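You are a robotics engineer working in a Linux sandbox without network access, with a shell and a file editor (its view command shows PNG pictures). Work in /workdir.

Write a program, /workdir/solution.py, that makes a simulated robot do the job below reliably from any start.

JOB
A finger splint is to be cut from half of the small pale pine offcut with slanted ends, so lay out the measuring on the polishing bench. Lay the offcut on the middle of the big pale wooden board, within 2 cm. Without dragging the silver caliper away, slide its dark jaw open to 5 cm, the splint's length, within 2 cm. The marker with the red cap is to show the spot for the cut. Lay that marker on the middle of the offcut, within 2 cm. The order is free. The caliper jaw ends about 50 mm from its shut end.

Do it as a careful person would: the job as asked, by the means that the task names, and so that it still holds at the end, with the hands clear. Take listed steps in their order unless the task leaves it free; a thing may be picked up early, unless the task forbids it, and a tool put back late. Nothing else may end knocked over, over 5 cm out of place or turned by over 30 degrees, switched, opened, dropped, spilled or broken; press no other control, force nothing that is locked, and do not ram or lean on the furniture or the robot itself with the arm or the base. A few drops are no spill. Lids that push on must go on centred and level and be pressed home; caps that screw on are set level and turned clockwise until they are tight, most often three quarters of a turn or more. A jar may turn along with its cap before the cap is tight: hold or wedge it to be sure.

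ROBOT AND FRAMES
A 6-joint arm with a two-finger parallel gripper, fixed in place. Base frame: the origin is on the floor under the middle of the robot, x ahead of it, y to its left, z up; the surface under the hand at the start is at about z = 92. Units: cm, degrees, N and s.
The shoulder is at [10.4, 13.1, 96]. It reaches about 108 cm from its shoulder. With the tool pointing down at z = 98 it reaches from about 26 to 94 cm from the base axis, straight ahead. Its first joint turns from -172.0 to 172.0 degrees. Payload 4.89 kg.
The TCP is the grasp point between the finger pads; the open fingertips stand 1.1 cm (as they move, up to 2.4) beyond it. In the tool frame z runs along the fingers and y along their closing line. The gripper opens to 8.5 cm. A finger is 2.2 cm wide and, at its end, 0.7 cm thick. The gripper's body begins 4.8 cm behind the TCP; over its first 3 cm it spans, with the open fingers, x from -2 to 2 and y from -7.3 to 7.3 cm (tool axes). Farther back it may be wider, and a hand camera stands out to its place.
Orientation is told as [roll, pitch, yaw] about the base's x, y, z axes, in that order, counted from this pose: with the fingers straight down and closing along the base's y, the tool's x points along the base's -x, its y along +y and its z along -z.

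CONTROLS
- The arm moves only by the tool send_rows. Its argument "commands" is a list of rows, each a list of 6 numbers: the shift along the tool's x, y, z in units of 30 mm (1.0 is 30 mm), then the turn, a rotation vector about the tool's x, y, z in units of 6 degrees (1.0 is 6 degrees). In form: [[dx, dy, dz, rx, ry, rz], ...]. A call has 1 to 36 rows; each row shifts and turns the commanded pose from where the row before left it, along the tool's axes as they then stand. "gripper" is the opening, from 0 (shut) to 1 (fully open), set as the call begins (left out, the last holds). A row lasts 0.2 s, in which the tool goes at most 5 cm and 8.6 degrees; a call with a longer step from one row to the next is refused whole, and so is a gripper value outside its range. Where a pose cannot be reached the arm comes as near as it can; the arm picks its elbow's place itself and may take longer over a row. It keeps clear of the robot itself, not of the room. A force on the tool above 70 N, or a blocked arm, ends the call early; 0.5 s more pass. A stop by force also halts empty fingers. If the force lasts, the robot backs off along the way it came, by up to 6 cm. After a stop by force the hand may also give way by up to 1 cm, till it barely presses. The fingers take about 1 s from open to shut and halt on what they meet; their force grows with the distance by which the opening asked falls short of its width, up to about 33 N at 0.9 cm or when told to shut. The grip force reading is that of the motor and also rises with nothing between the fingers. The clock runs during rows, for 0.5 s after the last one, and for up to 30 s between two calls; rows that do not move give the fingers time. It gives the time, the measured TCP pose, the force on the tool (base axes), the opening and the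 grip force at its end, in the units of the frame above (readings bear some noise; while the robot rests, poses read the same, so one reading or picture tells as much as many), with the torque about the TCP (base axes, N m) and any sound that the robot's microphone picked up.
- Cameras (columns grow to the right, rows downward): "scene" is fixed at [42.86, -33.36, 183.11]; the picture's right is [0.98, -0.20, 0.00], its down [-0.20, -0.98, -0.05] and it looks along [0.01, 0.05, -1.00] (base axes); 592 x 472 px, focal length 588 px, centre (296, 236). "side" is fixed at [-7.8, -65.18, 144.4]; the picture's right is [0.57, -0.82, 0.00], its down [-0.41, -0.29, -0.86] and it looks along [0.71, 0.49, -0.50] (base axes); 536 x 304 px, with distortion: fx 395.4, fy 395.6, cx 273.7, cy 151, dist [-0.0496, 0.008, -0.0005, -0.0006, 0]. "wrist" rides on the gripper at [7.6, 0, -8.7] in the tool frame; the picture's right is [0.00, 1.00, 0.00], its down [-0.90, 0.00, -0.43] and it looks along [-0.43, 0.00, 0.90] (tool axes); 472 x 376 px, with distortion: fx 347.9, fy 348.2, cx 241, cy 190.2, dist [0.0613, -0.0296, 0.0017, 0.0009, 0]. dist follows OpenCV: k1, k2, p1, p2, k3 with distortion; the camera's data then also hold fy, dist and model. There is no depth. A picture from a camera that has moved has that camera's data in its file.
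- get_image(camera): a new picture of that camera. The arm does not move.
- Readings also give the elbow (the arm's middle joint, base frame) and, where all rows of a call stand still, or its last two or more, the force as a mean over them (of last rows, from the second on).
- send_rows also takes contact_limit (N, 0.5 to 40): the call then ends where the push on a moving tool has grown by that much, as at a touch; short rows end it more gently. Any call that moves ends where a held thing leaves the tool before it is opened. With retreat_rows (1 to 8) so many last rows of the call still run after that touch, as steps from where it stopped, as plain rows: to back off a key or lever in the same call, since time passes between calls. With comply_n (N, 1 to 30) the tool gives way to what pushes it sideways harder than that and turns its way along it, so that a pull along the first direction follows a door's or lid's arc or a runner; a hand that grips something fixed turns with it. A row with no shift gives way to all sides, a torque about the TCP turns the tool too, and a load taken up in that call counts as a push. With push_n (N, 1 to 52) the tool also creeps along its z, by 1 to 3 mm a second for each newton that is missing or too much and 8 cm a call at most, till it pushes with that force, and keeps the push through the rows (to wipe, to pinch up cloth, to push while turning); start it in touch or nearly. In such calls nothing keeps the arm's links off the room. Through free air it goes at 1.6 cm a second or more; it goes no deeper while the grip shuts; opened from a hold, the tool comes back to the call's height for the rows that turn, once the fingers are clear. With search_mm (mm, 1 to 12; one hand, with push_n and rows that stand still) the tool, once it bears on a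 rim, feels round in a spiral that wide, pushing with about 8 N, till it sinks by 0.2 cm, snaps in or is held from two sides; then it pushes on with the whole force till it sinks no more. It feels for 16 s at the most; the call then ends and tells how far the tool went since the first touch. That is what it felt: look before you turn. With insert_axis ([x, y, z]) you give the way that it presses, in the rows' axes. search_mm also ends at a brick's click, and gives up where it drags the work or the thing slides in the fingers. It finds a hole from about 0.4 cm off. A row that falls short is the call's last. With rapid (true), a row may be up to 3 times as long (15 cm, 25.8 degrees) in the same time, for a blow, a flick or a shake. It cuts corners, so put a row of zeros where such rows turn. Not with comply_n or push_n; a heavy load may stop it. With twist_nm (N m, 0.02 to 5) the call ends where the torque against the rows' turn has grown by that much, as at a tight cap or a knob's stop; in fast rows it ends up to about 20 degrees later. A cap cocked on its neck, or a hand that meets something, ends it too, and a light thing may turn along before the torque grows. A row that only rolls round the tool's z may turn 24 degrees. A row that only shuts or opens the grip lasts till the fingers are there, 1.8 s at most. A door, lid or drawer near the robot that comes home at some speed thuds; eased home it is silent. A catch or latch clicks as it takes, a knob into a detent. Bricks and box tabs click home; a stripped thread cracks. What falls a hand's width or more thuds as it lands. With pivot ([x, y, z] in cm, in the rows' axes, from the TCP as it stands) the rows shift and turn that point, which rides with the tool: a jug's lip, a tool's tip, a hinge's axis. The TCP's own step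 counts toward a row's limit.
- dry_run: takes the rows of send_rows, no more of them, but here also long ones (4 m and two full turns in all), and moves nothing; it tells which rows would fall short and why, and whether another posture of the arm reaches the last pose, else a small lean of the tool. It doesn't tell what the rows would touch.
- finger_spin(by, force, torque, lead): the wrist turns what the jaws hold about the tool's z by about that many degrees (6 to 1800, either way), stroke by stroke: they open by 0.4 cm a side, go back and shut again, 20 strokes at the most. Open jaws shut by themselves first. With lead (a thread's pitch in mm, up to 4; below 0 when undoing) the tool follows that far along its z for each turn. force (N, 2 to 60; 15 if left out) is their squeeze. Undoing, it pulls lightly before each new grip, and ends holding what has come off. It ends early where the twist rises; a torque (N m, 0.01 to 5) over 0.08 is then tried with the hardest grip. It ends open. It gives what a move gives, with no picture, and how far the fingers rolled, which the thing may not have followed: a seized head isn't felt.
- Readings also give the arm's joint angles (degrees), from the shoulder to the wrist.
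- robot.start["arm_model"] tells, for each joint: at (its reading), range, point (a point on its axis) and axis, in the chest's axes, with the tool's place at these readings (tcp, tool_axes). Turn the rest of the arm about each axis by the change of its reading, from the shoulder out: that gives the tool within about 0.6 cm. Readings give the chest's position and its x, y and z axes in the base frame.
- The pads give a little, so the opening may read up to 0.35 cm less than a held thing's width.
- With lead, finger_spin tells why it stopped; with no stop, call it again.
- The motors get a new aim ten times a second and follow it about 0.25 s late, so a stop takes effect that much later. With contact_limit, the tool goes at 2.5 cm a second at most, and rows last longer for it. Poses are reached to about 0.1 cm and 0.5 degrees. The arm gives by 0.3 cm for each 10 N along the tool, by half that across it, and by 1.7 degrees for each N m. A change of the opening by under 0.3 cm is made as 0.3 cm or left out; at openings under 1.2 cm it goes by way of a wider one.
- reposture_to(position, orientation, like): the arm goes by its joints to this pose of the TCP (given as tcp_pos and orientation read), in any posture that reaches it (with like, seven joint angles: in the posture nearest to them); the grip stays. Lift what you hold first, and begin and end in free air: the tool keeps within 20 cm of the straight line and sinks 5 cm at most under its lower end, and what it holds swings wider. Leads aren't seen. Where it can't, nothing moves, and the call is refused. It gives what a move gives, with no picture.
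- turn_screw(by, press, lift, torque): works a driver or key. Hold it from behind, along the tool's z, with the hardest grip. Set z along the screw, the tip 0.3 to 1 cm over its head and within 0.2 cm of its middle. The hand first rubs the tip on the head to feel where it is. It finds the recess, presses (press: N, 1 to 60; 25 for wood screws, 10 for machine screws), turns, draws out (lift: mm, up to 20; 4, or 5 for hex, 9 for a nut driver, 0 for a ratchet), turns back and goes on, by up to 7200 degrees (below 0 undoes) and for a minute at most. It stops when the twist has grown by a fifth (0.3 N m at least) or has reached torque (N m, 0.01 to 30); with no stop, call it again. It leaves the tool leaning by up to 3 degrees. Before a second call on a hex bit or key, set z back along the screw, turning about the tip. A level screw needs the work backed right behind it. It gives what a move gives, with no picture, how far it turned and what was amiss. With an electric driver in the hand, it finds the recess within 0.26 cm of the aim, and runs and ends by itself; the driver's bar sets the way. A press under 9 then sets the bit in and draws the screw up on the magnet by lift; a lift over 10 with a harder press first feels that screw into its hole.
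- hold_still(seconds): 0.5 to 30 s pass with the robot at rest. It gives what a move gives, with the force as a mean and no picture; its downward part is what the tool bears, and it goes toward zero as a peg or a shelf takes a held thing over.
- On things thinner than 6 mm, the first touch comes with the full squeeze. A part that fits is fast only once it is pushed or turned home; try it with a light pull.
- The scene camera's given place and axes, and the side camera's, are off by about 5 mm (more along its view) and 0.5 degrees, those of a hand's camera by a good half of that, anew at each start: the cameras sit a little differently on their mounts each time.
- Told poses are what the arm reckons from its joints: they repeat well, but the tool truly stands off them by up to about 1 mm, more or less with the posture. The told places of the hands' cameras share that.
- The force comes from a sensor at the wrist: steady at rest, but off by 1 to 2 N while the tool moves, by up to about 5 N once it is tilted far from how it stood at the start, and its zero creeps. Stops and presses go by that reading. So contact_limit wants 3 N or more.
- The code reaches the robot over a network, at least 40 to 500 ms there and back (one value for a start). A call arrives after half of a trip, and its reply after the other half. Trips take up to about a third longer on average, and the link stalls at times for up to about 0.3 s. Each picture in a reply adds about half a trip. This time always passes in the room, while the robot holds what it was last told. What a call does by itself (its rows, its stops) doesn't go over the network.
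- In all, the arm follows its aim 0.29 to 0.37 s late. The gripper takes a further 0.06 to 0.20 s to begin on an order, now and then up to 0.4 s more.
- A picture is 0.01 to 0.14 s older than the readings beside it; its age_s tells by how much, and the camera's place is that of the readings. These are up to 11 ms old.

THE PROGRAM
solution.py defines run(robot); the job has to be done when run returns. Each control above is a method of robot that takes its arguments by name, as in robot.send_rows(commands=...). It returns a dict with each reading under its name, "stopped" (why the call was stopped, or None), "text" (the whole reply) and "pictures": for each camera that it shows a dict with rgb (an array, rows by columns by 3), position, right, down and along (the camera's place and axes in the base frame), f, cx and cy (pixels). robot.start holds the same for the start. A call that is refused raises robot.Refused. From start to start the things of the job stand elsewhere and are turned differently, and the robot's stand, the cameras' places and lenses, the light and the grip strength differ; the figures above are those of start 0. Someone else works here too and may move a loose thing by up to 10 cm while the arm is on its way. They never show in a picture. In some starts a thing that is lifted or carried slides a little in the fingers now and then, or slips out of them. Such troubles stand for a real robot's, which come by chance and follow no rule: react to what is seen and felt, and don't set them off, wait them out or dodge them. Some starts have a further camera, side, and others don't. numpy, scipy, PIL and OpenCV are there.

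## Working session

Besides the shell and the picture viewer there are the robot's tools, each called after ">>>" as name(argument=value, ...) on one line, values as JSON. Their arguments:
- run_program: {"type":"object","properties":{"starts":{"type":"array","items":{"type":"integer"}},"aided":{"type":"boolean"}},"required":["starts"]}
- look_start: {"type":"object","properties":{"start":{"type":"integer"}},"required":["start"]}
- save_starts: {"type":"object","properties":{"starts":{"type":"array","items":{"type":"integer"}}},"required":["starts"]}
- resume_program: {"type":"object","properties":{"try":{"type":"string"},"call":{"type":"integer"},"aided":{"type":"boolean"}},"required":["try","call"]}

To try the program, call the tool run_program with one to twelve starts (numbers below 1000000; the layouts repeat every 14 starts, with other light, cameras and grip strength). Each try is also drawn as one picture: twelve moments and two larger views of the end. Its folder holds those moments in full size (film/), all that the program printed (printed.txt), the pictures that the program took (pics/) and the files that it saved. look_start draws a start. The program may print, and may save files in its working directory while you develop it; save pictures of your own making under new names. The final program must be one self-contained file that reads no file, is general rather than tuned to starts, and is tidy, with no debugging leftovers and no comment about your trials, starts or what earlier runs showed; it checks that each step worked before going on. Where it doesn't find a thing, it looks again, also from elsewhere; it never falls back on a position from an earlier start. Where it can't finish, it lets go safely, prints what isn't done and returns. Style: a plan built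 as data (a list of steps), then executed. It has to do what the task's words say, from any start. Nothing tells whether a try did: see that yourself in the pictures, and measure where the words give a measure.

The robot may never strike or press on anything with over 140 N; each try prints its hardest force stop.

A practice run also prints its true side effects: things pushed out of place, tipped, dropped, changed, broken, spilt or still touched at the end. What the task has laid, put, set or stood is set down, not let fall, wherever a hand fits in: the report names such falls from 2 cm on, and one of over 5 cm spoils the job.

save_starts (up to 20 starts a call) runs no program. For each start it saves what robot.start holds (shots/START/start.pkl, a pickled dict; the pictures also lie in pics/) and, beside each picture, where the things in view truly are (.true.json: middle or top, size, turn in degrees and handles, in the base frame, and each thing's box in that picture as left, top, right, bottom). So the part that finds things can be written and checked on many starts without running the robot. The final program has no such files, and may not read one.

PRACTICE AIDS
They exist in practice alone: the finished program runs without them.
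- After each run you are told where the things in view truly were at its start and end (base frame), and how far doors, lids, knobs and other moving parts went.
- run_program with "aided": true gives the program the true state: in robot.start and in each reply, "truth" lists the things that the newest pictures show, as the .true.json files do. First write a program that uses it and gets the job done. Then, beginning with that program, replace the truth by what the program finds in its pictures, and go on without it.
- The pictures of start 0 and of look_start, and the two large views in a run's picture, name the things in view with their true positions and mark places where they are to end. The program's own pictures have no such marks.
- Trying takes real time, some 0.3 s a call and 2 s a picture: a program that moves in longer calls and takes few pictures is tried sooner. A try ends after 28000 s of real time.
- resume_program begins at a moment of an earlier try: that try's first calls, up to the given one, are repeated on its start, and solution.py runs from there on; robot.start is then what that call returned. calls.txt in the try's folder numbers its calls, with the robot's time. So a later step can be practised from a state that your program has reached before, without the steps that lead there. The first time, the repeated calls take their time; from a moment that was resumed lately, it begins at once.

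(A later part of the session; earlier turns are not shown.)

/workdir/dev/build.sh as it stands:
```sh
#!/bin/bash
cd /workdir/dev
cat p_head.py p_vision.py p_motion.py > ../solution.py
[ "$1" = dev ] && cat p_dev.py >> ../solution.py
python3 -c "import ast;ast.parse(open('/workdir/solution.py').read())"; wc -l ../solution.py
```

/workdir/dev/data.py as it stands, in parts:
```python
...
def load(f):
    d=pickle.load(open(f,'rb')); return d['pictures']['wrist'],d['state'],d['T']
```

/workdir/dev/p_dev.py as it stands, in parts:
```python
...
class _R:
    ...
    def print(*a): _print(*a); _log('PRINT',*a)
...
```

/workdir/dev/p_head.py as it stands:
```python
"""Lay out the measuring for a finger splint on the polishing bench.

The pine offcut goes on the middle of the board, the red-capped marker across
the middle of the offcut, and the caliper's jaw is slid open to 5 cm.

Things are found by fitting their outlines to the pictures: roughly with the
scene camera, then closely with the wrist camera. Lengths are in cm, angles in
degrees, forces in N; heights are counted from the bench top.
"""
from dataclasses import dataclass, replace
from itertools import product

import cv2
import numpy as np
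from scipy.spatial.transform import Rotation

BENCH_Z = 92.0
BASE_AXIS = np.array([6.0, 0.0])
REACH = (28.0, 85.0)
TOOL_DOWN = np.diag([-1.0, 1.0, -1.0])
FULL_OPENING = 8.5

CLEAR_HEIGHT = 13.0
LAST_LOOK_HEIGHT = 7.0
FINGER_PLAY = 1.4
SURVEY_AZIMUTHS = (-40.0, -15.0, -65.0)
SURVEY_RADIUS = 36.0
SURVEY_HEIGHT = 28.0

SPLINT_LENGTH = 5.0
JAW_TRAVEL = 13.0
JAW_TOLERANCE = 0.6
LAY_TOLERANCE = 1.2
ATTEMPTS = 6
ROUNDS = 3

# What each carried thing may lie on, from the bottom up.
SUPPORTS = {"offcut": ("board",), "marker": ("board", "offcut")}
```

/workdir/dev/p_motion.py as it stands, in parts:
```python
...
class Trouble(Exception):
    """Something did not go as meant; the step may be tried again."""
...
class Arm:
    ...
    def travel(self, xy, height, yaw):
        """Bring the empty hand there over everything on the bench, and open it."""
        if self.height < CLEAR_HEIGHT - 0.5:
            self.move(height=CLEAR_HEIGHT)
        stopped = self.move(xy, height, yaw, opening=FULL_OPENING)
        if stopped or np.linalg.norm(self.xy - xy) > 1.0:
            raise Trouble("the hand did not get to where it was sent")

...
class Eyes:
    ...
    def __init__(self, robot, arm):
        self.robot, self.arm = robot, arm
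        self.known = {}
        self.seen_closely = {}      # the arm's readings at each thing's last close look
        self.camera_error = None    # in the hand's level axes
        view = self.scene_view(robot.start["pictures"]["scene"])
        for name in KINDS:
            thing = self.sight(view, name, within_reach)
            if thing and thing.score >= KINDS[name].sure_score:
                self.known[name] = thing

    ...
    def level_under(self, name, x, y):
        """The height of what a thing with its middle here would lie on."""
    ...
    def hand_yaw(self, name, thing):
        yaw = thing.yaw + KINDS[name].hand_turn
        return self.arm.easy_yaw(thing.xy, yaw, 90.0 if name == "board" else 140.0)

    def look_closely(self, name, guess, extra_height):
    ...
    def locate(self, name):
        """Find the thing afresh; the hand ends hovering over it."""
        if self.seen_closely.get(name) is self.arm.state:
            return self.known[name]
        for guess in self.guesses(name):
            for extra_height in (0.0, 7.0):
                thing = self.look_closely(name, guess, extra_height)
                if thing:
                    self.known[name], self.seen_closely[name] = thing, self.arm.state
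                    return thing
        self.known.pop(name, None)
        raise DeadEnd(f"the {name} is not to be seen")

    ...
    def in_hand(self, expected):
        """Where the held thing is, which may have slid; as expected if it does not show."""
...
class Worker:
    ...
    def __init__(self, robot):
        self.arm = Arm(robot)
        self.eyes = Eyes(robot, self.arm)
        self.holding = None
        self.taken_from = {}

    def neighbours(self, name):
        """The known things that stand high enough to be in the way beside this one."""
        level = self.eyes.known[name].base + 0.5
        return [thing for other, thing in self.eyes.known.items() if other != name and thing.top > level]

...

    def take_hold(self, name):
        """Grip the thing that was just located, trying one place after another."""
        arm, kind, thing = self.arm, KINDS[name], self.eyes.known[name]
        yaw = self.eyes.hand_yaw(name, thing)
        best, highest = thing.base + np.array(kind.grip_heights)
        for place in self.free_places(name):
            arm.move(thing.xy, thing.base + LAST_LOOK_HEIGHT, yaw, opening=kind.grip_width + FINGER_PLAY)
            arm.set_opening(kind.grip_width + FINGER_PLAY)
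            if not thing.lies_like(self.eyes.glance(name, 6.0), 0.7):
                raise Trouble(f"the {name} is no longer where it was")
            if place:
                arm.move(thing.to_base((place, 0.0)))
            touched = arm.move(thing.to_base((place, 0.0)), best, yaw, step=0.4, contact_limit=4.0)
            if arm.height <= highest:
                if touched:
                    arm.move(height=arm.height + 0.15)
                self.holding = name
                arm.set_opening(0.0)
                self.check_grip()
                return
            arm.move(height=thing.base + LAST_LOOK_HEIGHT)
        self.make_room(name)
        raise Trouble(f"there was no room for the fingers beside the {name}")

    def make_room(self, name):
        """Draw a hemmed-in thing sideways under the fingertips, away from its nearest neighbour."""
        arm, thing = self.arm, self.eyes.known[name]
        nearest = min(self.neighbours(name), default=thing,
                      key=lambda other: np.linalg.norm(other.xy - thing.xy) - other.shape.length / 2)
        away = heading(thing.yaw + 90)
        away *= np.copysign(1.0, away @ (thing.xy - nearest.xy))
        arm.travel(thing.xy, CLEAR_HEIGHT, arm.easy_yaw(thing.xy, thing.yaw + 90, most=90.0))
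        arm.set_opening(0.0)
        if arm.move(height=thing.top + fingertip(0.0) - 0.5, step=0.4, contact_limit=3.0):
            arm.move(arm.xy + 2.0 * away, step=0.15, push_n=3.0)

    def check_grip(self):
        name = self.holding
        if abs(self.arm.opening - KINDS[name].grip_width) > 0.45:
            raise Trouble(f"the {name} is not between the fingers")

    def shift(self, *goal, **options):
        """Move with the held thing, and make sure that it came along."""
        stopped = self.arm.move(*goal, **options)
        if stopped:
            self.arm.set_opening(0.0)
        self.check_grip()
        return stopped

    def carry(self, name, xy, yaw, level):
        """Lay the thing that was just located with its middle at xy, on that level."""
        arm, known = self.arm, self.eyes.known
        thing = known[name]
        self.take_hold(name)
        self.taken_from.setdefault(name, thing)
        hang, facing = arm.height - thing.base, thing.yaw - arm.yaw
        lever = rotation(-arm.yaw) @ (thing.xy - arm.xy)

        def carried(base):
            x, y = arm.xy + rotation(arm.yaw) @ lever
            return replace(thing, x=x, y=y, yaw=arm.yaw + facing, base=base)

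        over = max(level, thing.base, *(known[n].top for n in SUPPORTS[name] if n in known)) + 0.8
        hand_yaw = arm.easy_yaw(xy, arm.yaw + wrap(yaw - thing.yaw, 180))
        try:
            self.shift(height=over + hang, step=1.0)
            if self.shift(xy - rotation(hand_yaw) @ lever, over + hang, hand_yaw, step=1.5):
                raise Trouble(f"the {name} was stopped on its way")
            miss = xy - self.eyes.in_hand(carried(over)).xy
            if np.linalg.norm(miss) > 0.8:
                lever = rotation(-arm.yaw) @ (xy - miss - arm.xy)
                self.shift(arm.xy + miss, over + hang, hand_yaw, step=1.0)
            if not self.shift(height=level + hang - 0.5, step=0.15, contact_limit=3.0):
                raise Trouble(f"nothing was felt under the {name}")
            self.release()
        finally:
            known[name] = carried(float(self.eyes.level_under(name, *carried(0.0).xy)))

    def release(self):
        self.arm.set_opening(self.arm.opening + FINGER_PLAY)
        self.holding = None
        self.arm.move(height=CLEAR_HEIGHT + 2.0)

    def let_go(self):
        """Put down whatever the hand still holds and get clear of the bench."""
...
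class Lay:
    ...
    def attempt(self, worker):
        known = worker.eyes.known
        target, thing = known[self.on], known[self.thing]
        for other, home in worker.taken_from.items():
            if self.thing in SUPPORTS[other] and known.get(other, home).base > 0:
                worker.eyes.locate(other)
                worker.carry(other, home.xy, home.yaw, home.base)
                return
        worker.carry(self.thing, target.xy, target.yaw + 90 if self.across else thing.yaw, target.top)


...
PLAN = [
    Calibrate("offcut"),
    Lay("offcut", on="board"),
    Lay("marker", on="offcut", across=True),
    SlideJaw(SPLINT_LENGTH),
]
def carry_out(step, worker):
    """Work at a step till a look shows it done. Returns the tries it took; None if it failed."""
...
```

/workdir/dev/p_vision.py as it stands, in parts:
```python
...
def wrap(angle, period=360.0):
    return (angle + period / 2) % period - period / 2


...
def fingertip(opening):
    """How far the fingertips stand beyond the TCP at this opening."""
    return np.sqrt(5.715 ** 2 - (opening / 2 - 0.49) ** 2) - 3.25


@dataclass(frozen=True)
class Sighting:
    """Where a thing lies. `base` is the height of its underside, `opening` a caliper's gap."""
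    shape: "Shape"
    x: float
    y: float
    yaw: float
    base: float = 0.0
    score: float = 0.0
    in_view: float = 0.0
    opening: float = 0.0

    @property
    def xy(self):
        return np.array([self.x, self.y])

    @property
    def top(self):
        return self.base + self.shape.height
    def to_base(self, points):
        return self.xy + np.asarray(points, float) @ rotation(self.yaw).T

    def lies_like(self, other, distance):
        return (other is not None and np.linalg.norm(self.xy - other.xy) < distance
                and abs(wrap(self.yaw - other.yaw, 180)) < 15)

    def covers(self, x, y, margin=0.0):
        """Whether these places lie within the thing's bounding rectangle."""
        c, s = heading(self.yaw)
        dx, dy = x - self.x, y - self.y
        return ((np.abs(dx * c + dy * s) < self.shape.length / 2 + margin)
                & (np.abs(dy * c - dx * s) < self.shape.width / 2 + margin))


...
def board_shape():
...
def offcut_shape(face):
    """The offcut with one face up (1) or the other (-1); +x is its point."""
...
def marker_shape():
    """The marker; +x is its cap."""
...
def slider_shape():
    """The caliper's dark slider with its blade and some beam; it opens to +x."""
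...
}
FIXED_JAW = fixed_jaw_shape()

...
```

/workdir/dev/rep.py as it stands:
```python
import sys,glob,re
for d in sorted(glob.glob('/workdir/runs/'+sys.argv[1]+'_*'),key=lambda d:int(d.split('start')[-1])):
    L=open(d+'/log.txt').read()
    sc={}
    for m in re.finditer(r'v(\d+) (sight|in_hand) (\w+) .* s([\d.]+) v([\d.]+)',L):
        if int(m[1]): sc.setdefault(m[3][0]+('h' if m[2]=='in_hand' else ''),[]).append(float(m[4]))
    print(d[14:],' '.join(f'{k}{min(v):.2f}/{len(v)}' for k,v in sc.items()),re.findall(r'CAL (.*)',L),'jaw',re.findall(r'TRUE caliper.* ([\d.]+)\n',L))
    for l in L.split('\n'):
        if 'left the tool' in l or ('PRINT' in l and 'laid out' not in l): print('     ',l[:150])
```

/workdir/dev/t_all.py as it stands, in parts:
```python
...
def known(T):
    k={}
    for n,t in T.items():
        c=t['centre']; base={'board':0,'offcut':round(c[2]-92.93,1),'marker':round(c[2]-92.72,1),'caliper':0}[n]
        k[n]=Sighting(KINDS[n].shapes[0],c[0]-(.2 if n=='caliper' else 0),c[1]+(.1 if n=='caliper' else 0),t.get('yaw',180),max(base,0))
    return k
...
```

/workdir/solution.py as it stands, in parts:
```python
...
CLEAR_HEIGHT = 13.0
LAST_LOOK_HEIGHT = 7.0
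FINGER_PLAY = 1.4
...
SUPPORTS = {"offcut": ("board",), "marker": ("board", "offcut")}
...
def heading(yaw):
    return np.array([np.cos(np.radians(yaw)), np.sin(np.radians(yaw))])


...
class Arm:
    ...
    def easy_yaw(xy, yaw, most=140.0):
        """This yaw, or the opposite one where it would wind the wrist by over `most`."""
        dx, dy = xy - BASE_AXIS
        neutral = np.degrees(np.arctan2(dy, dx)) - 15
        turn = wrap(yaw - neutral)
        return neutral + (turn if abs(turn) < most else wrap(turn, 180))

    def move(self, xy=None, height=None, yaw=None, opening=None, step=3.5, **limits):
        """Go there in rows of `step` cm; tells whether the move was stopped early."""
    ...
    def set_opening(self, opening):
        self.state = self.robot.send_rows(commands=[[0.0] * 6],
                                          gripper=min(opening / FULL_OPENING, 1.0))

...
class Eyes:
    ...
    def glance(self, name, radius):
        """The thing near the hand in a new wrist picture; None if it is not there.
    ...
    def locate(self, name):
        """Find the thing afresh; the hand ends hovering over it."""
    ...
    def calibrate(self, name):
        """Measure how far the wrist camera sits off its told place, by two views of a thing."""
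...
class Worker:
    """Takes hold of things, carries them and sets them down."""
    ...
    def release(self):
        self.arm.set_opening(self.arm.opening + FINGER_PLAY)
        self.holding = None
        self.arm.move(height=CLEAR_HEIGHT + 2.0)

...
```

```bash
cd /workdir/dev; python3 rep.py 018; cd ../runs; grep -E "push_n|jaw|caliper" 018_start17/log.txt | cut -c1-120 | head -40; echo; grep -E "sight|in_hand|TRUE|PRINT" 018_start18/log.txt | cut -c1-120 | head -70
```

```text
018_start17 o0.66/7 b0.81/3 oh0.74/1 m0.78/4 mh0.81/1 c0.68/13 ['[ 0.15 -0.39]'] jaw ['3.27', '3.55', '3.71', '4.09']
      PRINT Not done: slide the caliper's jaw open to 5 cm.
018_start18 o0.76/15 b0.79/6 oh0.70/2 m0.58/14 mh0.71/4 c0.68/5 ['[-0.1   0.32]'] jaw ['5.07']
      PRINT To lay the marker on the middle of the offcut: the marker is no longer where it was.
018_start19 o0.69/7 b0.80/3 oh0.72/1 m0.78/4 mh0.80/1 c0.70/4 ['[ 0.07 -0.03]'] jaw ['4.58']
018_start20 o0.70/10 b0.83/4 oh0.74/1 m0.80/4 mh0.78/1 c0.68/11 ['[0.14 0.19]'] jaw ['0.99', '4.24', '4.73']
      PRINT To lay the offcut on the middle of the board: the offcut is no longer where it was.
018_start21 o0.73/9 b0.81/4 oh0.73/1 m0.75/4 mh0.80/1 c0.70/4 ['[-0.27 -0.03]'] jaw ['4.89']
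         t25.6 send 4 {} [49.07, -20.87, 97.42] -90.0 F [0.3, 0.4, -0.2] w 0.04 stopped in row 4: the held thing left the tool; the commanded pose is now th
      PRINT To lay the offcut on the middle of the board: the offcut is not between the fingers.
018_start22 o0.72/9 b0.79/3 oh0.70/1 m0.79/4 mh0.79/1 c0.69/4 ['[0.05 0.32]'] jaw ['4.89']
018_start23 o0.73/7 b0.81/3 oh0.70/1 m0.82/4 mh0.80/1 c0.71/4 ['[-0.01 -0.06]'] jaw ['4.77']
018_start24 o0.74/10 b0.83/4 oh0.71/1 m0.80/4 mh0.80/1 c0.70/6 ['[0.13 0.02]'] jaw ['3.56', '4.63']
      PRINT To lay the offcut on the middle of the board: the offcut is no longer where it was.
018_start25 o0.74/9 b0.80/4 oh0.70/1 m0.77/4 mh0.79/1 c0.68/4 ['[0.18 0.38]'] jaw ['4.92']
         t27.0 send 4 {} [44.03, -15.77, 97.42] -89.0 F [-0.5, 0.0, -1.0] w 0.13 stopped in row 4: the held thing left the tool; the commanded pose is now t
      PRINT To lay the offcut on the middle of the board: the offcut is not between the fingers.
018_start26 o0.71/7 b0.78/3 oh0.72/1 m0.80/4 mh0.80/1 c0.68/4 ['[ 0.43 -0.18]'] jaw ['4.65']
018_start27 o0.72/8 b0.67/3 oh0.78/1 m0.63/7 mh0.79/1 c0.66/4 ['[0.07 0.02]'] jaw ['5.03']
      PRINT To lay the marker on the middle of the offcut: the marker is no longer where it was.
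018_start28 o0.67/7 b0.63/3 oh0.75/1 m0.81/4 mh0.75/1 c0.61/4 ['[ 0.19 -0.31]'] jaw ['5.06']
  v000 sight caliper (52.22,-57.41) yaw -179.1 b0.0 s0.85 v1.00 err -0.48 -0.31
  v014 sight caliper (52.46,-57.07) yaw -178.8 b0.0 s0.84 v1.00 err -0.24 0.03
  jaw -0.14 -0.0
  v015 sight caliper (52.27,-56.97) yaw 178.8 b0.0 s0.69 v0.88 err -0.43 0.13
  jaw None -0.0
   t89.4 send 10 {'push_n': 5.0} [47.45, -57.2, 95.33] 0.7 F [1.9, 2.2, 6.5] w 3.0 
      TRUE caliper [52.7, -57.1, 93.0] -> [49.4, -57.3, 93.0] None None 3.27
  v016 sight caliper (49.16,-57.29) yaw -178.4 b0.0 s0.78 v1.00 err -0.24 0.01
  jaw 3.14 3.27
  v017 sight caliper (49.15,-57.32) yaw -177.8 b0.0 s0.69 v0.91 err -0.25 -0.02
  jaw None 3.27
   t104.9 send 5 {'push_n': 5.0} [47.42, -57.32, 95.12] 1.6 F [1.4, 0.4, 5.2] w 3.0 
      TRUE caliper [49.4, -57.3, 93.0] -> [49.1, -57.4, 93.0] None None 3.55
  v018 sight caliper (48.89,-57.40) yaw -177.7 b0.0 s0.80 v1.00 err -0.21 -0.00
  jaw 3.38 3.55
  v019 sight caliper (48.85,-57.39) yaw -177.1 b0.0 s0.68 v0.91 err -0.25 0.01
  jaw 3.34 3.55
   t121.4 send 4 {'push_n': 5.0} [47.32, -57.52, 95.18] 2.6 F [2.0, 1.5, 5.2] w 3.0 
      TRUE caliper [49.1, -57.4, 93.0] -> [48.9, -57.6, 93.0] None None 3.71
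  v020 sight caliper (48.68,-57.58) yaw -176.2 b0.0 s0.80 v1.00 err -0.22 0.02
  jaw 3.58 3.71
  v021 sight caliper (48.68,-57.60) yaw -175.9 b0.0 s0.69 v0.91 err -0.22 0.00
  jaw 3.46 3.71
   t137.3 send 4 {'push_n': 5.0} [47.29, -57.64, 95.05] 4.1 F [0.4, 0.4, 5.5] w 3.0 
      TRUE caliper [48.9, -57.6, 93.0] -> [48.5, -57.7, 93.0] None None 4.09
  v022 sight caliper (48.33,-57.74) yaw -175.0 b0.0 s0.80 v1.00 err -0.17 -0.04
  jaw 3.98 4.09
  v023 sight caliper (48.26,-57.72) yaw -174.4 b0.0 s0.71 v0.91 err -0.24 -0.02
  jaw 3.86 4.09
   t153.6 send 3 {'push_n': 5.0} [47.37, -57.82, 95.08] 4.8 F [1.7, 0.3, 4.9] w 3.0 
  v024 sight caliper (48.28,-57.91) yaw -174.3 b0.0 s0.79 v1.00 err -0.12 -0.01
  jaw 4.02 4.2
  v025 sight caliper (48.13,-57.89) yaw -173.6 b0.0 s0.69 v0.89 err -0.27 0.01
  jaw 3.98 4.2
   t170.0 send 3 {'push_n': 5.0} [47.32, -58.04, 95.15] 5.4 F [1.2, 0.5, 5.8] w 3.0 
  v026 sight caliper (48.09,-58.08) yaw -173.7 b0.0 s0.80 v1.00 err -0.21 0.02
  jaw 4.22 4.35
PRINT Not done: slide the caliper's jaw open to 5 cm.

  v000 sight board (55.23,-36.68) yaw -180.0 b0.0 s0.89 v1.00 err 0.23 0.32
  v000 sight offcut (49.31,-25.36) yaw -90.4 b0.0 s0.91 v1.00 err 0.31 0.44
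  v000 sight marker (50.51,-51.20) yaw 176.7 b0.0 s0.91 v1.00 err 0.21 0.10
  v000 sight caliper (57.75,-56.92) yaw -180.0 b0.0 s0.80 v1.00 err 0.05 0.18
  v001 sight offcut (49.29,-25.70) yaw -90.7 b0.0 s0.89 v1.00 err 0.29 0.10
  v002 sight offcut (48.87,-25.47) yaw -89.6 b0.0 s0.88 v1.00 err -0.13 0.33
  v003 sight board (54.99,-36.91) yaw 179.9 b0.0 s0.87 v1.00 err -0.01 0.09
  v004 sight offcut (48.95,-25.69) yaw -89.8 b0.0 s0.88 v1.00 err -0.05 0.11
  v005 sight offcut (48.88,-25.77) yaw -90.5 b0.0 s0.82 v1.00 err -0.12 0.03
      TRUE offcut [49.0, -25.8, 92.9] -> [55.1, -37.0, 95.5] -90.0 0 None
  v006 in_hand offcut (55.08,-36.38) yaw -89.7 b2.6 s0.70 v0.78 err -0.02 0.62
      TRUE offcut [55.1, -37.0, 95.5] -> [55.0, -37.0, 94.7] -90.0 0 None
  v007 sight board (55.05,-36.89) yaw -180.0 b0.0 s0.84 v1.00 err 0.05 0.11
  v008 sight offcut (55.02,-37.05) yaw -90.7 b1.8 s0.81 v1.00 err 0.02 -0.05
  v009 sight marker (50.24,-51.40) yaw 177.3 b0.0 s0.91 v1.00 err -0.06 -0.10
      TRUE marker [50.3, -51.3, 92.8] -> [59.0, -52.8, 92.8] 178.0 1 None
  v010 sight marker (57.08,-52.85) yaw 178.0 b0.0 s0.58 v0.82 err -1.92 -0.05
PRINT To lay the marker on the middle of the offcut: the marker is no longer where it was.
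  v011 sight offcut (55.00,-37.03) yaw -90.7 b1.8 s0.78 v1.00 err -0.00 -0.03
  v012 sight marker (58.90,-52.82) yaw 177.8 b0.0 s0.90 v1.00 err -0.10 -0.02
  v013 sight marker (58.98,-52.88) yaw 177.8 b0.0 s0.89 v1.00 err -0.02 -0.08
  v014 sight marker (58.89,-52.92) yaw 177.8 b0.0 s0.89 v1.00 err -0.11 -0.12
      TRUE offcut [55.0, -37.0, 94.7] -> [55.2, -33.2, 94.7] -124.0 0 None
      TRUE marker [59.0, -52.8, 92.8] -> [55.0, -37.1, 96.2] 180.0 11 None
  v015 in_hand marker (54.99,-37.13) yaw 179.2 b4.5 s0.89 v1.00 err -0.01 -0.03
      TRUE marker [55.0, -37.1, 96.2] -> [55.3, -37.1, 94.6] 180.0 1 None
  v016 sight offcut (55.20,-33.27) yaw -123.8 b1.8 s0.81 v0.97 err -0.00 -0.07
  v017 sight offcut (55.19,-33.21) yaw -123.5 b1.8 s0.80 v1.00 err -0.01 -0.01
  v018 sight marker (55.20,-37.15) yaw -180.0 b1.8 s0.82 v1.00 err -0.10 -0.05
  v019 sight marker (55.08,-37.18) yaw -180.0 b1.8 s0.84 v1.00 err -0.22 -0.08
      TRUE marker [55.3, -37.1, 94.6] -> [55.2, -33.2, 97.2] 147.0 1 None
  v020 in_hand marker (55.08,-33.22) yaw 146.2 b4.5 s0.71 v0.66 err -0.12 -0.02
      TRUE marker [55.2, -33.2, 97.2] -> [55.2, -33.2, 96.4] 147.0 0 None
  v021 sight offcut (55.16,-33.21) yaw -124.4 b1.8 s0.76 v1.00 err -0.04 -0.01
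  v022 sight marker (55.09,-33.14) yaw 146.9 b3.7 s0.80 v1.00 err -0.11 0.06
  v023 sight caliper (57.48,-57.02) yaw -179.2 b0.0 s0.82 v0.96 err -0.22 0.08
  v024 sight caliper (57.36,-57.01) yaw 178.6 b0.0 s0.68 v0.85 err -0.34 0.09
      TRUE caliper [57.7, -57.1, 93.0] -> [52.6, -57.2, 93.0] None None 5.07
  v025 sight caliper (52.38,-57.08) yaw -178.7 b0.0 s0.83 v0.96 err -0.22 0.12
  v026 sight board (55.00,-36.94) yaw 0.0 b0.0 s0.79 v1.00 err 0.00 0.06
  v027 sight offcut (55.12,-33.23) yaw -124.7 b1.8 s0.76 v1.00 err -0.08 -0.03
  v028 sight marker (55.13,-33.18) yaw 146.5 b3.7 s0.78 v1.00 err -0.07 0.02
  v029 sight marker (55.04,-33.18) yaw 146.7 b3.7 s0.81 v1.00 err -0.16 0.02
  v030 in_hand marker (58.76,-52.93) yaw 178.3 b4.5 s0.77 v0.83 err 3.56 -19.73
  v031 sight board (55.03,-37.05) yaw 0.0 b0.0 s0.82 v1.00 err 0.03 -0.05
  v032 sight offcut (55.18,-33.20) yaw -124.0 b1.8 s0.82 v1.00 err -0.02 0.00
  v033 sight offcut (55.19,-33.05) yaw -124.4 b1.8 s0.84 v1.00 err -0.01 0.15
      TRUE offcut [55.2, -33.2, 94.7] -> [55.0, -37.3, 95.5] -127.0 1 None
  v034 in_hand offcut (54.98,-36.90) yaw -126.6 b2.6 s0.72 v0.77 err -0.02 0.40
      TRUE offcut [55.0, -37.3, 95.5] -> [55.0, -37.3, 94.7] -127.0 0 None
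  v035 sight board (55.01,-37.06) yaw -180.0 b0.0 s0.83 v1.00 err 0.01 -0.06
  v036 sight offcut (54.97,-37.26) yaw -126.6 b1.8 s0.84 v1.00 err -0.03 0.04
  v037 sight marker (59.09,-52.88) yaw 178.3 b0.0 s0.90 v1.00 err 3.89 -19.68
  v038 sight marker (59.08,-52.91) yaw 178.1 b0.0 s0.89 v1.00 err 3.88 -19.71
      TRUE marker [55.2, -33.2, 96.4] -> [54.9, -37.2, 97.3] 144.0 1 None
  v039 in_hand marker (54.73,-37.20) yaw 143.5 b4.5 s0.80 v0.83 err -0.17 -0.00
      TRUE marker [54.9, -37.2, 97.3] -> [54.9, -37.2, 96.4] 143.0 0 None
  v040 sight offcut (55.09,-37.18) yaw -126.0 b1.8 s0.76 v1.00 err 0.09 0.12
  v041 sight marker (54.86,-37.21) yaw 143.6 b3.7 s0.82 v1.00 err -0.04 -0.01
  v042 sight caliper (52.39,-57.10) yaw -179.0 b0.0 s0.84 v0.96 err -0.21 0.10
  v043 sight board (55.00,-36.90) yaw -180.0 b0.0 s0.83 v1.00 err 0.00 0.10
  v044 sight offcut (55.01,-37.19) yaw -127.0 b1.8 s0.77 v1.00 err 0.01 0.11
  v045 sight marker (54.79,-37.12) yaw 143.3 b3.7 s0.81 v1.00 err -0.11 0.08
  v046 sight caliper (52.36,-57.13) yaw -178.9 b0.0 s0.85 v0.98 err -0.24 0.07
PRINT The measuring is laid out.
```

```bash
cd /workdir/dev; python3 - <<'E'
import pickle
d=pickle.load(open('../runs/018_start17/v015_wrist.pkl','rb'))
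for t in d['truth']:
    if 'caliper' in t['name']: print(t)
E
grep -B4 -A1 -m2 push_n ../runs/018_start17/log.txt | cut -c1-130; ls ../runs/018_start17/film ../runs/018_start17/pics | head -40; grep -n "59\b\|^5[0-9]" ../runs/018_start17/calls.txt | head -12
```

```text
{'name': 'caliper jaw', 'centre': [52.7, -57.1, 93.0], 'handles': [[52.5, -57.0, 93.1]], 'moves': 'slides', 'axis': [-1.0, 0.0, 0.0], 'now': -0.0, 'shut_open': [0.0, 13.0]}
{'name': 'slide caliper', 'centre': [46.0, -58.7, 92.2], 'size': [22.0, 5.0, 0.4], 'yaw': 180.0, 'tilt': 0, 'foot_top_z': [92.0, 92.4]}
  v015 sight caliper (52.27,-56.97) yaw 178.8 b0.0 s0.69 v0.88 err -0.43 0.13
  jaw None -0.0
   t85.2 send 12 {'contact_limit': 4.0} [52.48, -57.08, 94.97] 1.0 F [0.2, -0.2, 0.1] w 4.35 
   t86.6 send 1 {'gripper': 0.0} [52.49, -57.1, 95.22] 0.8 F [0.0, 0.5, 4.7] w 3.0 
   t89.4 send 10 {'push_n': 5.0} [47.45, -57.2, 95.33] 0.7 F [1.9, 2.2, 6.5] w 3.0 
   t91.3 send 1 {'gripper': 0.52} [47.44, -57.21, 95.27] 0.7 F [0.8, -0.3, 0.7] w 4.44 
--
  v017 sight caliper (49.15,-57.32) yaw -177.8 b0.0 s0.69 v0.91 err -0.25 -0.02
  jaw None 3.27
   t101.6 send 12 {'contact_limit': 4.0} [49.2, -57.26, 94.8] 1.7 F [0.9, 0.5, 0.8] w 4.35 
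   t103.1 send 1 {'gripper': 0.0} [49.19, -57.27, 95.02] 1.6 F [0.7, 0.6, 5.1] w 3.0 
   t104.9 send 5 {'push_n': 5.0} [47.42, -57.32, 95.12] 1.6 F [1.4, 0.4, 5.2] w 3.0 
   t106.9 send 1 {'gripper': 0.52} [47.44, -57.32, 95.14] 1.5 F [0.0, 0.4, 0.5] w 4.44 
../runs/018_start17/film:
00_0s.png
01_15s.png
02_31s.png
03_42s.png
04_60s.png
05_70s.png
06_91s.png
07_103s.png
08_125s.png
09_143s.png
10_172s.png
11_187s.png

../runs/018_start17/pics:
000_scene.json
000_scene.png
000_side.json
000_side.png
000_wrist.json
000_wrist.png
003_wrist.json
003_wrist.png
005_wrist.json
005_wrist.png
008_wrist.json
008_wrist.png
010_wrist.json
010_wrist.png
014_wrist.json
014_wrist.png
021_wrist.json
021_wrist.png
028_wrist.json
028_wrist.png
030_wrist.json
030_wrist.png
033_wrist.json
033_wrist.png
037_wrist.json
50:50 89.4 s send_rows
51:51 91.3 s send_rows
52:52 93.2 s send_rows
53:53 94.5 s send_rows
54:54 94.7 s get_image
55:55 96.8 s send_rows
56:56 97.8 s send_rows
57:57 98.1 s get_image
58:58 101.6 s send_rows
59:59 103.1 s send_rows
93:93 159.3 s send_rows
94:94 159.6 s get_image
```

View /workdir/runs/018_start17/film/07_103s.png

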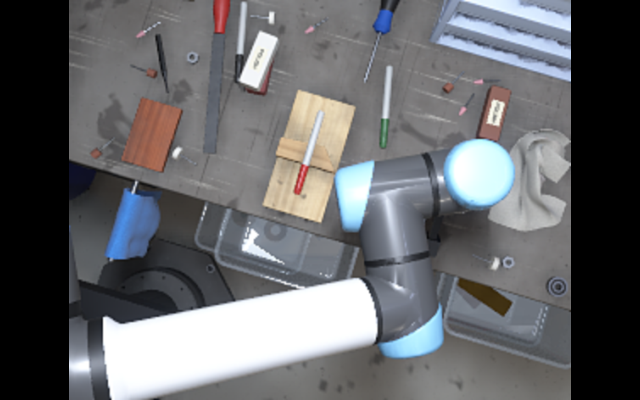

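```bash
cd /workdir/dev; ./build.sh dev; cat >> ../solution.py <<'E'

def _run(robot):
    w=Worker(robot); arm=w.arm
    w.eyes.calibrate('offcut')
    sign=1
    for push,step in [(5,.6),(5,.6),(0,.4),(0,.4),(8,.4),(8,.4),(3,.4),(3,.4)]:
        b=w.eyes.locate('caliper'); o0=robot.T['caliper']['now']; c0=robot.T['caliper']['centre']
        yaw=arm.easy_yaw(b.xy,b.yaw+90,90)
        arm.move(b.xy,7,yaw,opening=7.5); arm.set_opening(7.5)
        g=w.eyes.glance('caliper',6)
        t=arm.move(b.xy,2.6,yaw,step=.4,contact_limit=4.); arm.set_opening(0.)
        p0=arm.state['tcp_pos']; F0=arm.state['ft_force']; w0=arm.opening
        st=heading(b.yaw)*sign*(5 if sign>0 else o0-.3)
        arm.move(arm.xy+st,step=step,**(dict(push_n=push) if push else {})); p1=arm.state['tcp_pos']; F=arm.state['ft_force']
        w.release(); w.eyes.known['caliper']=replace(b,x=b.x+st[0],y=b.y+st[1]); a=w.eyes.locate('caliper')
        c1=robot.T['caliper']['centre']
        print(push,step,g and round(g.score,2),t,p0[2],F0,w0,'hand',np.subtract(p1,p0).round(2),'slider',np.subtract(c1,c0).round(2),'jaw',round(robot.T['caliper']['now']-o0,2),F,round(a.yaw,1))
        sign=-sign
E
```

```text
936 ../solution.py
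```

>>> run_program(starts=[17,20], aided=true)

```text
start 17: the program ran to its end; ended at 191 s after 86 calls; force stops 0; side effects: none; picture: runs/019_start17/film.png
truly, at the start (base frame, cm): split pine offcut middle [44.0, -25.8, 92.9], turned -90.0 degrees; bare maple board middle [50.0, -37.0, 92.9], turned 180.0 degrees; caliper jaw middle [52.7, -57.1, 93.0], slid to -0.0 (shut 0.0, open 13.0); marker middle [45.5, -48.4, 92.8], turned 177.0 degrees; polishing compound bar middle [62.0, -25.0, 95.9], turned 175.0 degrees; felt bob middle [43.8, -17.8, 93.1], turned 75.0 degrees; polishing compound bar middle [62.0, -25.0, 93.3], turned -175.0 degrees; wood block middle [46.0, -11.0, 92.6], turned 180.0 degrees; marker middle [65.1, -20.5, 92.8], turned -167.0 degrees; hex nut middle [60.4, -13.5, 92.4], turned 106.0 degrees; hand file middle [60.5, -17.8, 93.0], turned -168.0 degrees; sanding drum middle [56.0, -6.2, 92.7], turned -94.0 degrees; felt bob middle [70.2, -22.7, 93.1], turned -79.0 degrees; pin punch middle [58.0, -8.9, 92.4], turned -153.0 degrees; grinding point middle [71.7, -31.7, 92.4], turned 142.0 degrees; marker middle [61.6, -46.8, 92.8], turned -168.0 degrees
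truly, at the end (base frame, cm): split pine offcut middle [44.0, -25.8, 92.9], turned -90.0 degrees; bare maple board middle [50.0, -37.0, 92.9], turned 180.0 degrees; caliper jaw middle [52.3, -57.0, 93.0], slid to 0.48 (shut 0.0, open 13.0); marker middle [45.5, -48.4, 92.8], turned 177.0 degrees; slide caliper middle [46.3, -59.4, 92.2], turned -173.0 degrees; sanding drum middle [54.6, -65.5, 92.7], turned 2.0 degrees; grinding point middle [65.9, -59.5, 92.4], turned 161.0 degrees; marker middle [61.6, -46.8, 92.8], turned -168.0 degrees; polishing compound bar middle [65.2, -64.0, 93.3], turned -179.0 degrees; sanding drum middle [69.0, -56.5, 92.7], turned 152.0 degrees; felt bob middle [41.9, -69.0, 93.1], turned -94.0 degrees; rag middle [57.7, -73.2, 93.3], its own corners [[64.5, -77.4, 93.4], [57.6, -77.2, 92.1], [54.7, -79.7, 92.1], [48.6, -67.9, 92.1]], 47% lying open; hex nut middle [42.6, -72.9, 92.4], turned 59.0 degrees; grinding point middle [70.6, -61.7, 92.4], turned 113.0 degrees; polishing compound bar middle [79.0, -62.0, 119.9], turned -100.0 degrees; ball bearing middle [41.1, -81.5, 92.5], turned 7.0 degrees
truly, parts that move: caliper jaw slides from 0 (shut) to 130 (open) mm: -0 at the start, -0 to 51.4 on the way, 4.8 at the end
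5 0.6 0.78 False 94.84 [-0.1, 0.6, 4.4] 6.0 hand [-5.02 -0.05  0.07] slider [-5.1 -0.1  0. ] jaw 5.01 [0.9, 0.2, 5.5] -178.4
5 0.6 0.78 False 94.88 [0.5, 1.1, 5.8] 6.0 hand [4.63 0.08 0.07] slider [4.8 0.1 0. ] jaw -4.73 [-0.8, -0.8, 5.7] -177.3
0 0.4 0.77 False 94.79 [0.3, 0.4, 4.9] 6.0 hand [-4.88 -0.23  0.01] slider [-4.9 -0.2  0. ] jaw 4.86 [1.7, 0.6, 5.1] -176.8
0 0.4 0.76 False 94.84 [0.0, 0.4, 4.9] 6.0 hand [4.85 0.29 0.03] slider [4.9 0.2 0. ] jaw -4.89 [-1.0, -0.2, 5.8] -176.0
8 0.4 0.76 False 94.84 [0.4, 0.4, 4.1] 6.0 hand [-4.88 -0.31 -0.54] slider [-4.7 -0.3  0. ] jaw 4.7 [2.6, -0.8, 5.5] -175.2
8 0.4 0.73 False 94.86 [0.2, 1.3, 5.5] 6.0 hand [ 4.6   0.32 -0.54] slider [4.7 0.3 0. ] jaw -4.61 [-0.9, -0.2, 6.6] -174.7
3 0.4 0.78 False 94.84 [-0.3, 1.0, 6.1] 6.0 hand [-4.97 -0.43  0.35] slider [-5.  -0.5  0. ] jaw 4.78 [1.0, 1.1, 4.0] -173.6
3 0.4 0.73 False 94.89 [-0.2, 0.2, 5.8] 6.0 hand [4.77 0.54 0.32] slider [4.9 0.6 0. ] jaw -4.64 [-0.5, 1.2, 5.9] -172.4

start 20: the program ran to its end; ended at 184 s after 86 calls; force stops 0; side effects: none; picture: runs/019_start20/film.png
truly, at the start (base frame, cm): split pine offcut middle [49.0, -20.8, 92.9], turned -90.0 degrees; bare maple board middle [55.0, -32.0, 92.9], turned 180.0 degrees; caliper jaw middle [57.7, -52.1, 93.0], slid to -0.0 (shut 0.0, open 13.0); marker middle [48.2, -44.9, 92.8], turned 177.0 degrees; rotary tool cord middle [60.2, 14.5, 118.5]; rotary tool switch middle [57.1, 14.0, 97.6], slid to 0.0 (shut 0.0, open 1.4); rotary tool middle [56.2, 14.0, 94.6], turned -180.0 degrees; sanding drum middle [46.8, 1.0, 92.7], turned 148.0 degrees; sanding drum middle [61.0, -1.2, 92.7], turned -94.0 degrees; felt polishing bob middle [69.7, 14.0, 94.6], turned to -0.0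 degrees (shut 0.0, open 360.0); wood block middle [51.0, -6.0, 92.6], turned 180.0 degrees; grinding point middle [67.9, 0.3, 92.4], turned 144.0 degrees; pin punch middle [63.0, -3.9, 92.4], turned -153.0 degrees; felt bob middle [48.8, -12.7, 93.1], turned 75.0 degrees; hex nut middle [65.4, -8.5, 92.4], turned 106.0 degrees; ball bearing middle [76.1, 8.6, 92.5], turned 84.0 degrees
truly, at the end (base frame, cm): split pine offcut middle [49.0, -20.8, 92.9], turned -90.0 degrees; bare maple board middle [55.0, -32.0, 92.9], turned 180.0 degrees; caliper jaw middle [57.5, -52.2, 93.0], slid to 0.3 (shut 0.0, open 13.0); marker middle [48.2, -44.9, 92.8], turned 177.0 degrees; slide caliper middle [51.1, -53.8, 92.2], turned -180.0 degrees; sanding drum middle [59.6, -60.5, 92.7], turned 2.0 degrees; grinding point middle [70.9, -54.5, 92.4], turned 161.0 degrees; marker middle [66.6, -41.8, 92.8], turned -168.0 degrees; polishing compound bar middle [70.2, -58.9, 93.3], turned -179.0 degrees; sanding drum middle [74.1, -51.4, 92.7], turned 152.0 degrees; rag middle [62.7, -68.1, 93.3], its own corners [[69.6, -72.3, 93.4], [62.6, -72.2, 92.1], [59.8, -74.7, 92.1], [53.6, -62.9, 92.1]], 47% lying open; felt bob middle [46.9, -64.0, 93.1], turned -94.0 degrees; grinding point middle [75.6, -56.7, 92.4], turned 113.0 degrees; hex nut middle [47.7, -67.8, 92.4], turned 59.0 degrees; ball bearing middle [46.2, -76.5, 92.5], turned 7.0 degrees; screwdriver middle [79.2, -37.3, 93.6], turned 179.0 degrees
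truly, parts that move: caliper jaw slides from 0 (shut) to 130 (open) mm: -0 at the start, -0 to 52.2 on the way, 3 at the end; rotary tool switch slides from 0 (shut) to 14 (open) mm: 0 at the start, 0 to 0 on the way, 0 at the end; felt polishing bob turns from 0 (shut) to 360 (open) degrees: -0 at the start, -0 to -0 on the way, -0 at the end
5 0.6 0.8 False 94.94 [-1.2, 0.6, 3.2] 6.0 hand [-4.96  0.02 -0.08] slider [-4.9  0.   0. ] jaw 4.98 [1.5, 0.3, 4.3] -180.0
5 0.6 0.76 False 94.76 [-0.8, 1.4, 3.8] 6.0 hand [ 4.63 -0.02  0.11] slider [4.7 0.  0. ] jaw -4.69 [-0.8, 0.1, 3.9] -179.6
0 0.4 0.76 False 94.79 [-0.5, 1.1, 4.0] 6.0 hand [-4.82  0.02  0.  ] slider [-4.8  0.   0. ] jaw 4.81 [1.4, 0.3, 4.6] -179.9
0 0.4 0.73 False 94.83 [-0.6, -0.4, 3.9] 6.0 hand [4.81 0.01 0.05] slider [4.8 0.  0. ] jaw -4.82 [-1.1, 0.5, 3.8] -179.4
8 0.4 0.77 False 94.85 [0.1, 1.3, 5.5] 6.0 hand [-4.95 -0.06 -0.47] slider [-5.  0.  0.] jaw 4.94 [1.6, -0.4, 5.9] -179.5
8 0.4 0.75 False 94.8 [-0.4, 1.1, 5.5] 6.0 hand [ 4.86  0.02 -0.48] slider [5.1 0.  0. ] jaw -5.01 [-1.1, 0.9, 11.9] -179.4
3 0.4 0.75 False 94.85 [-0.2, 0.5, 4.0] 6.0 hand [-4.87 -0.03  0.35] slider [-4.7 -0.1  0. ] jaw 4.68 [1.8, 0.4, 4.0] -179.1
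3 0.4 0.75 False 94.81 [-0.3, 1.0, 4.7] 6.0 hand [4.53 0.07 0.45] slider [4.6 0.  0. ] jaw -4.59 [-0.5, 0.2, 4.2] -179.0
```

```bash
cd /workdir/dev; python3 - <<'E'
v=open('p_vision.py').read()
a=v.index('@dataclass(frozen=True)\nclass Kind'); b=v.index('FIXED_JAW = ')
v=v[:a]+'''@dataclass(frozen=True)
class Kind:
    """How a thing is looked at and held."""
    shapes: tuple
    sure_score: float
    hand_turn: float            # the hand's yaw less the thing's
    view_height: float
    grip_width: float = 0.0
    grip_heights: tuple = ()    # best and highest TCP over the thing's underside


KINDS = {
    "board": Kind((board_shape(),), 0.62, 90.0, 16.0),
    "offcut": Kind((offcut_shape(1), offcut_shape(-1)), 0.66, 0.0, 14.0, 3.4, (2.8, 3.5)),
    "marker": Kind((marker_shape(),), 0.66, 180.0, 14.0, 1.25, (2.6, 2.85)),
    "caliper": Kind((slider_shape(),), 0.62, 90.0, 16.0, 6.0, (2.6, 2.9)),
}
'''+v[b:]
open('p_vision.py','w').write(v)
m=open('p_motion.py').read()
m=m.replace('''        yaw = thing.yaw + KINDS[name].hand_turn
        return self.arm.easy_yaw(thing.xy, yaw, 90.0 if name == "board" else 140.0)
''','''        """Things seen along their length have a better end; across, either way will do."""
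        turn = KINDS[name].hand_turn
        return self.arm.easy_yaw(thing.xy, thing.yaw + turn, 90.0 if turn == 90.0 else 140.0)
''')
m=m.replace('''                    self.known[name], self.seen_closely[name] = thing, self.arm.state
''','''                    self.known[name], self.seen_closely[name] = thing, self.arm.state
                    self.first_seen.setdefault(name, thing)
''')
m=m.replace('''        self.known = {}
''','''        self.known, self.first_seen = {}, {}
''')
m=m.replace('''        self.taken_from = {}
''','')
a=m.index('    def neighbours('); b=m.index('    def check_grip(')
m=m[:a]+'''    def take_hold(self, name):
        """Grip the thing that was just located by its middle."""
        arm, kind, thing = self.arm, KINDS[name], self.eyes.known[name]
        yaw, opening = self.eyes.hand_yaw(name, thing), kind.grip_width + FINGER_PLAY
        arm.move(thing.xy, thing.base + LAST_LOOK_HEIGHT, yaw, opening)
        arm.set_opening(opening)
        if not thing.lies_like(self.eyes.glance(name, 6.0), 0.7):
            raise Trouble(f"the {name} is no longer where it was")
        best, highest = thing.base + np.array(kind.grip_heights)
        touched = arm.move(thing.xy, best, yaw, step=0.4, contact_limit=4.0)
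        if arm.height > highest:
            arm.move(height=thing.base + LAST_LOOK_HEIGHT)
            if name in SUPPORTS and thing.lies_like(self.eyes.glance(name, 6.0), 0.7):
                self.make_room(name)
            raise Trouble(f"a finger met something beside the {name}")
        if touched:
            arm.move(height=arm.height + 0.15)
        self.holding = name
        arm.set_opening(0.0)
        self.check_grip()

    def roomier_side(self, name):
        """The way across a thing that leads off a known neighbour, else back to its first place."""
        thing = self.eyes.known[name]
        across = heading(thing.yaw + 90)
        beside = np.array(list(product((-1.2, 1.2), thing.shape.width / 2 + np.arange(0.7, 2.5, 0.8))))
        for other, side in product(self.eyes.known.values(), (1, -1)):
            if (other is not thing and other.top > thing.base + 0.5
                    and other.covers(*thing.to_base(beside * side).T).any()):
                return -side * across
        return np.copysign(1.0, across @ (self.eyes.first_seen[name].xy - thing.xy)) * across

    def make_room(self, name):
        """Draw a hemmed-in thing a little sideways under the shut fingertips."""
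        arm, thing = self.arm, self.eyes.known[name]
        arm.travel(thing.xy, CLEAR_HEIGHT, arm.easy_yaw(thing.xy, thing.yaw + 90, most=90.0))
        arm.set_opening(0.0)
        arm.move(height=thing.base + LAST_LOOK_HEIGHT)
        if arm.move(height=thing.top + fingertip(0.0) - 0.6, step=0.4, contact_limit=3.0):
            arm.move(arm.xy + 2.0 * self.roomier_side(name), step=0.2, push_n=3.0)

'''+m[b:]
a=m.index('    def carry('); b=m.index('    def release(')
m=m[:a]+'''    def carry(self, name, xy, yaw, level):
        """Lay the thing that was just located with its middle at xy, on that level."""
        arm, known = self.arm, self.eyes.known
        thing = known[name]
        self.take_hold(name)
        hang, facing = arm.height - thing.base, thing.yaw - arm.yaw
        over = max(level, thing.base, *(known[n].top for n in SUPPORTS[name] if n in known)) + 0.8
        hand_yaw = arm.easy_yaw(xy, arm.yaw + wrap(yaw - thing.yaw, 180))

        def under_hand(base):
            return replace(thing, x=arm.xy[0], y=arm.xy[1], yaw=arm.yaw + facing, base=base)

        try:
            self.shift(height=over + hang, step=1.0)
            if np.linalg.norm(self.eyes.in_hand(under_hand(over)).xy - arm.xy) > 2.0:
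                raise Trouble(f"the {name} hangs off its middle")
            if self.shift(xy, over + hang, hand_yaw, step=1.5):
                raise Trouble(f"the {name} was stopped on its way")
            miss = xy - self.eyes.in_hand(under_hand(over)).xy
            if np.linalg.norm(miss) > 1.0:
                self.shift(arm.xy + miss, over + hang, hand_yaw, step=1.0)
            if not self.shift(height=level + hang - 0.5, step=0.15, contact_limit=3.0):
                raise Trouble(f"nothing was felt under the {name}")
            self.release()
        finally:
            known[name] = under_hand(float(self.eyes.level_under(name, *arm.xy)))

'''+m[b:]
m=m.replace('''        for other, home in worker.taken_from.items():
            if self.thing in SUPPORTS[other] and known.get(other, home).base > 0:
''','''        for other, home in worker.eyes.first_seen.items():
            if self.thing in SUPPORTS.get(other, ()) and known.get(other, home).base > 0:
''')
open('p_motion.py','w').write(m)
E
./build.sh dev; cat >> ../solution.py <<'E'

def _run(robot):
    w=Worker(robot); arm=w.arm
    w.eyes.calibrate('offcut')
    for name,sign in [('marker',1),('marker',1),('marker',-1),('marker',-1),('offcut',1),('offcut',-1)]:
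        b=w.eyes.locate(name); c0=robot.T[name]['centre']
        w.roomier_side=lambda n: sign*heading(b.yaw+90)
        w.make_room(name); F=arm.state['ft_force']; z=arm.height; w.let_go()
        a=w.eyes.locate(name); c1=robot.T[name]['centre']
        print(name,sign,np.subtract(c1,c0).round(2),round(a.yaw,1),round(a.score,2),F,round(z,2))
    carry_out(PLAN[-1],w)
E
```

```text
923 ../solution.py
```

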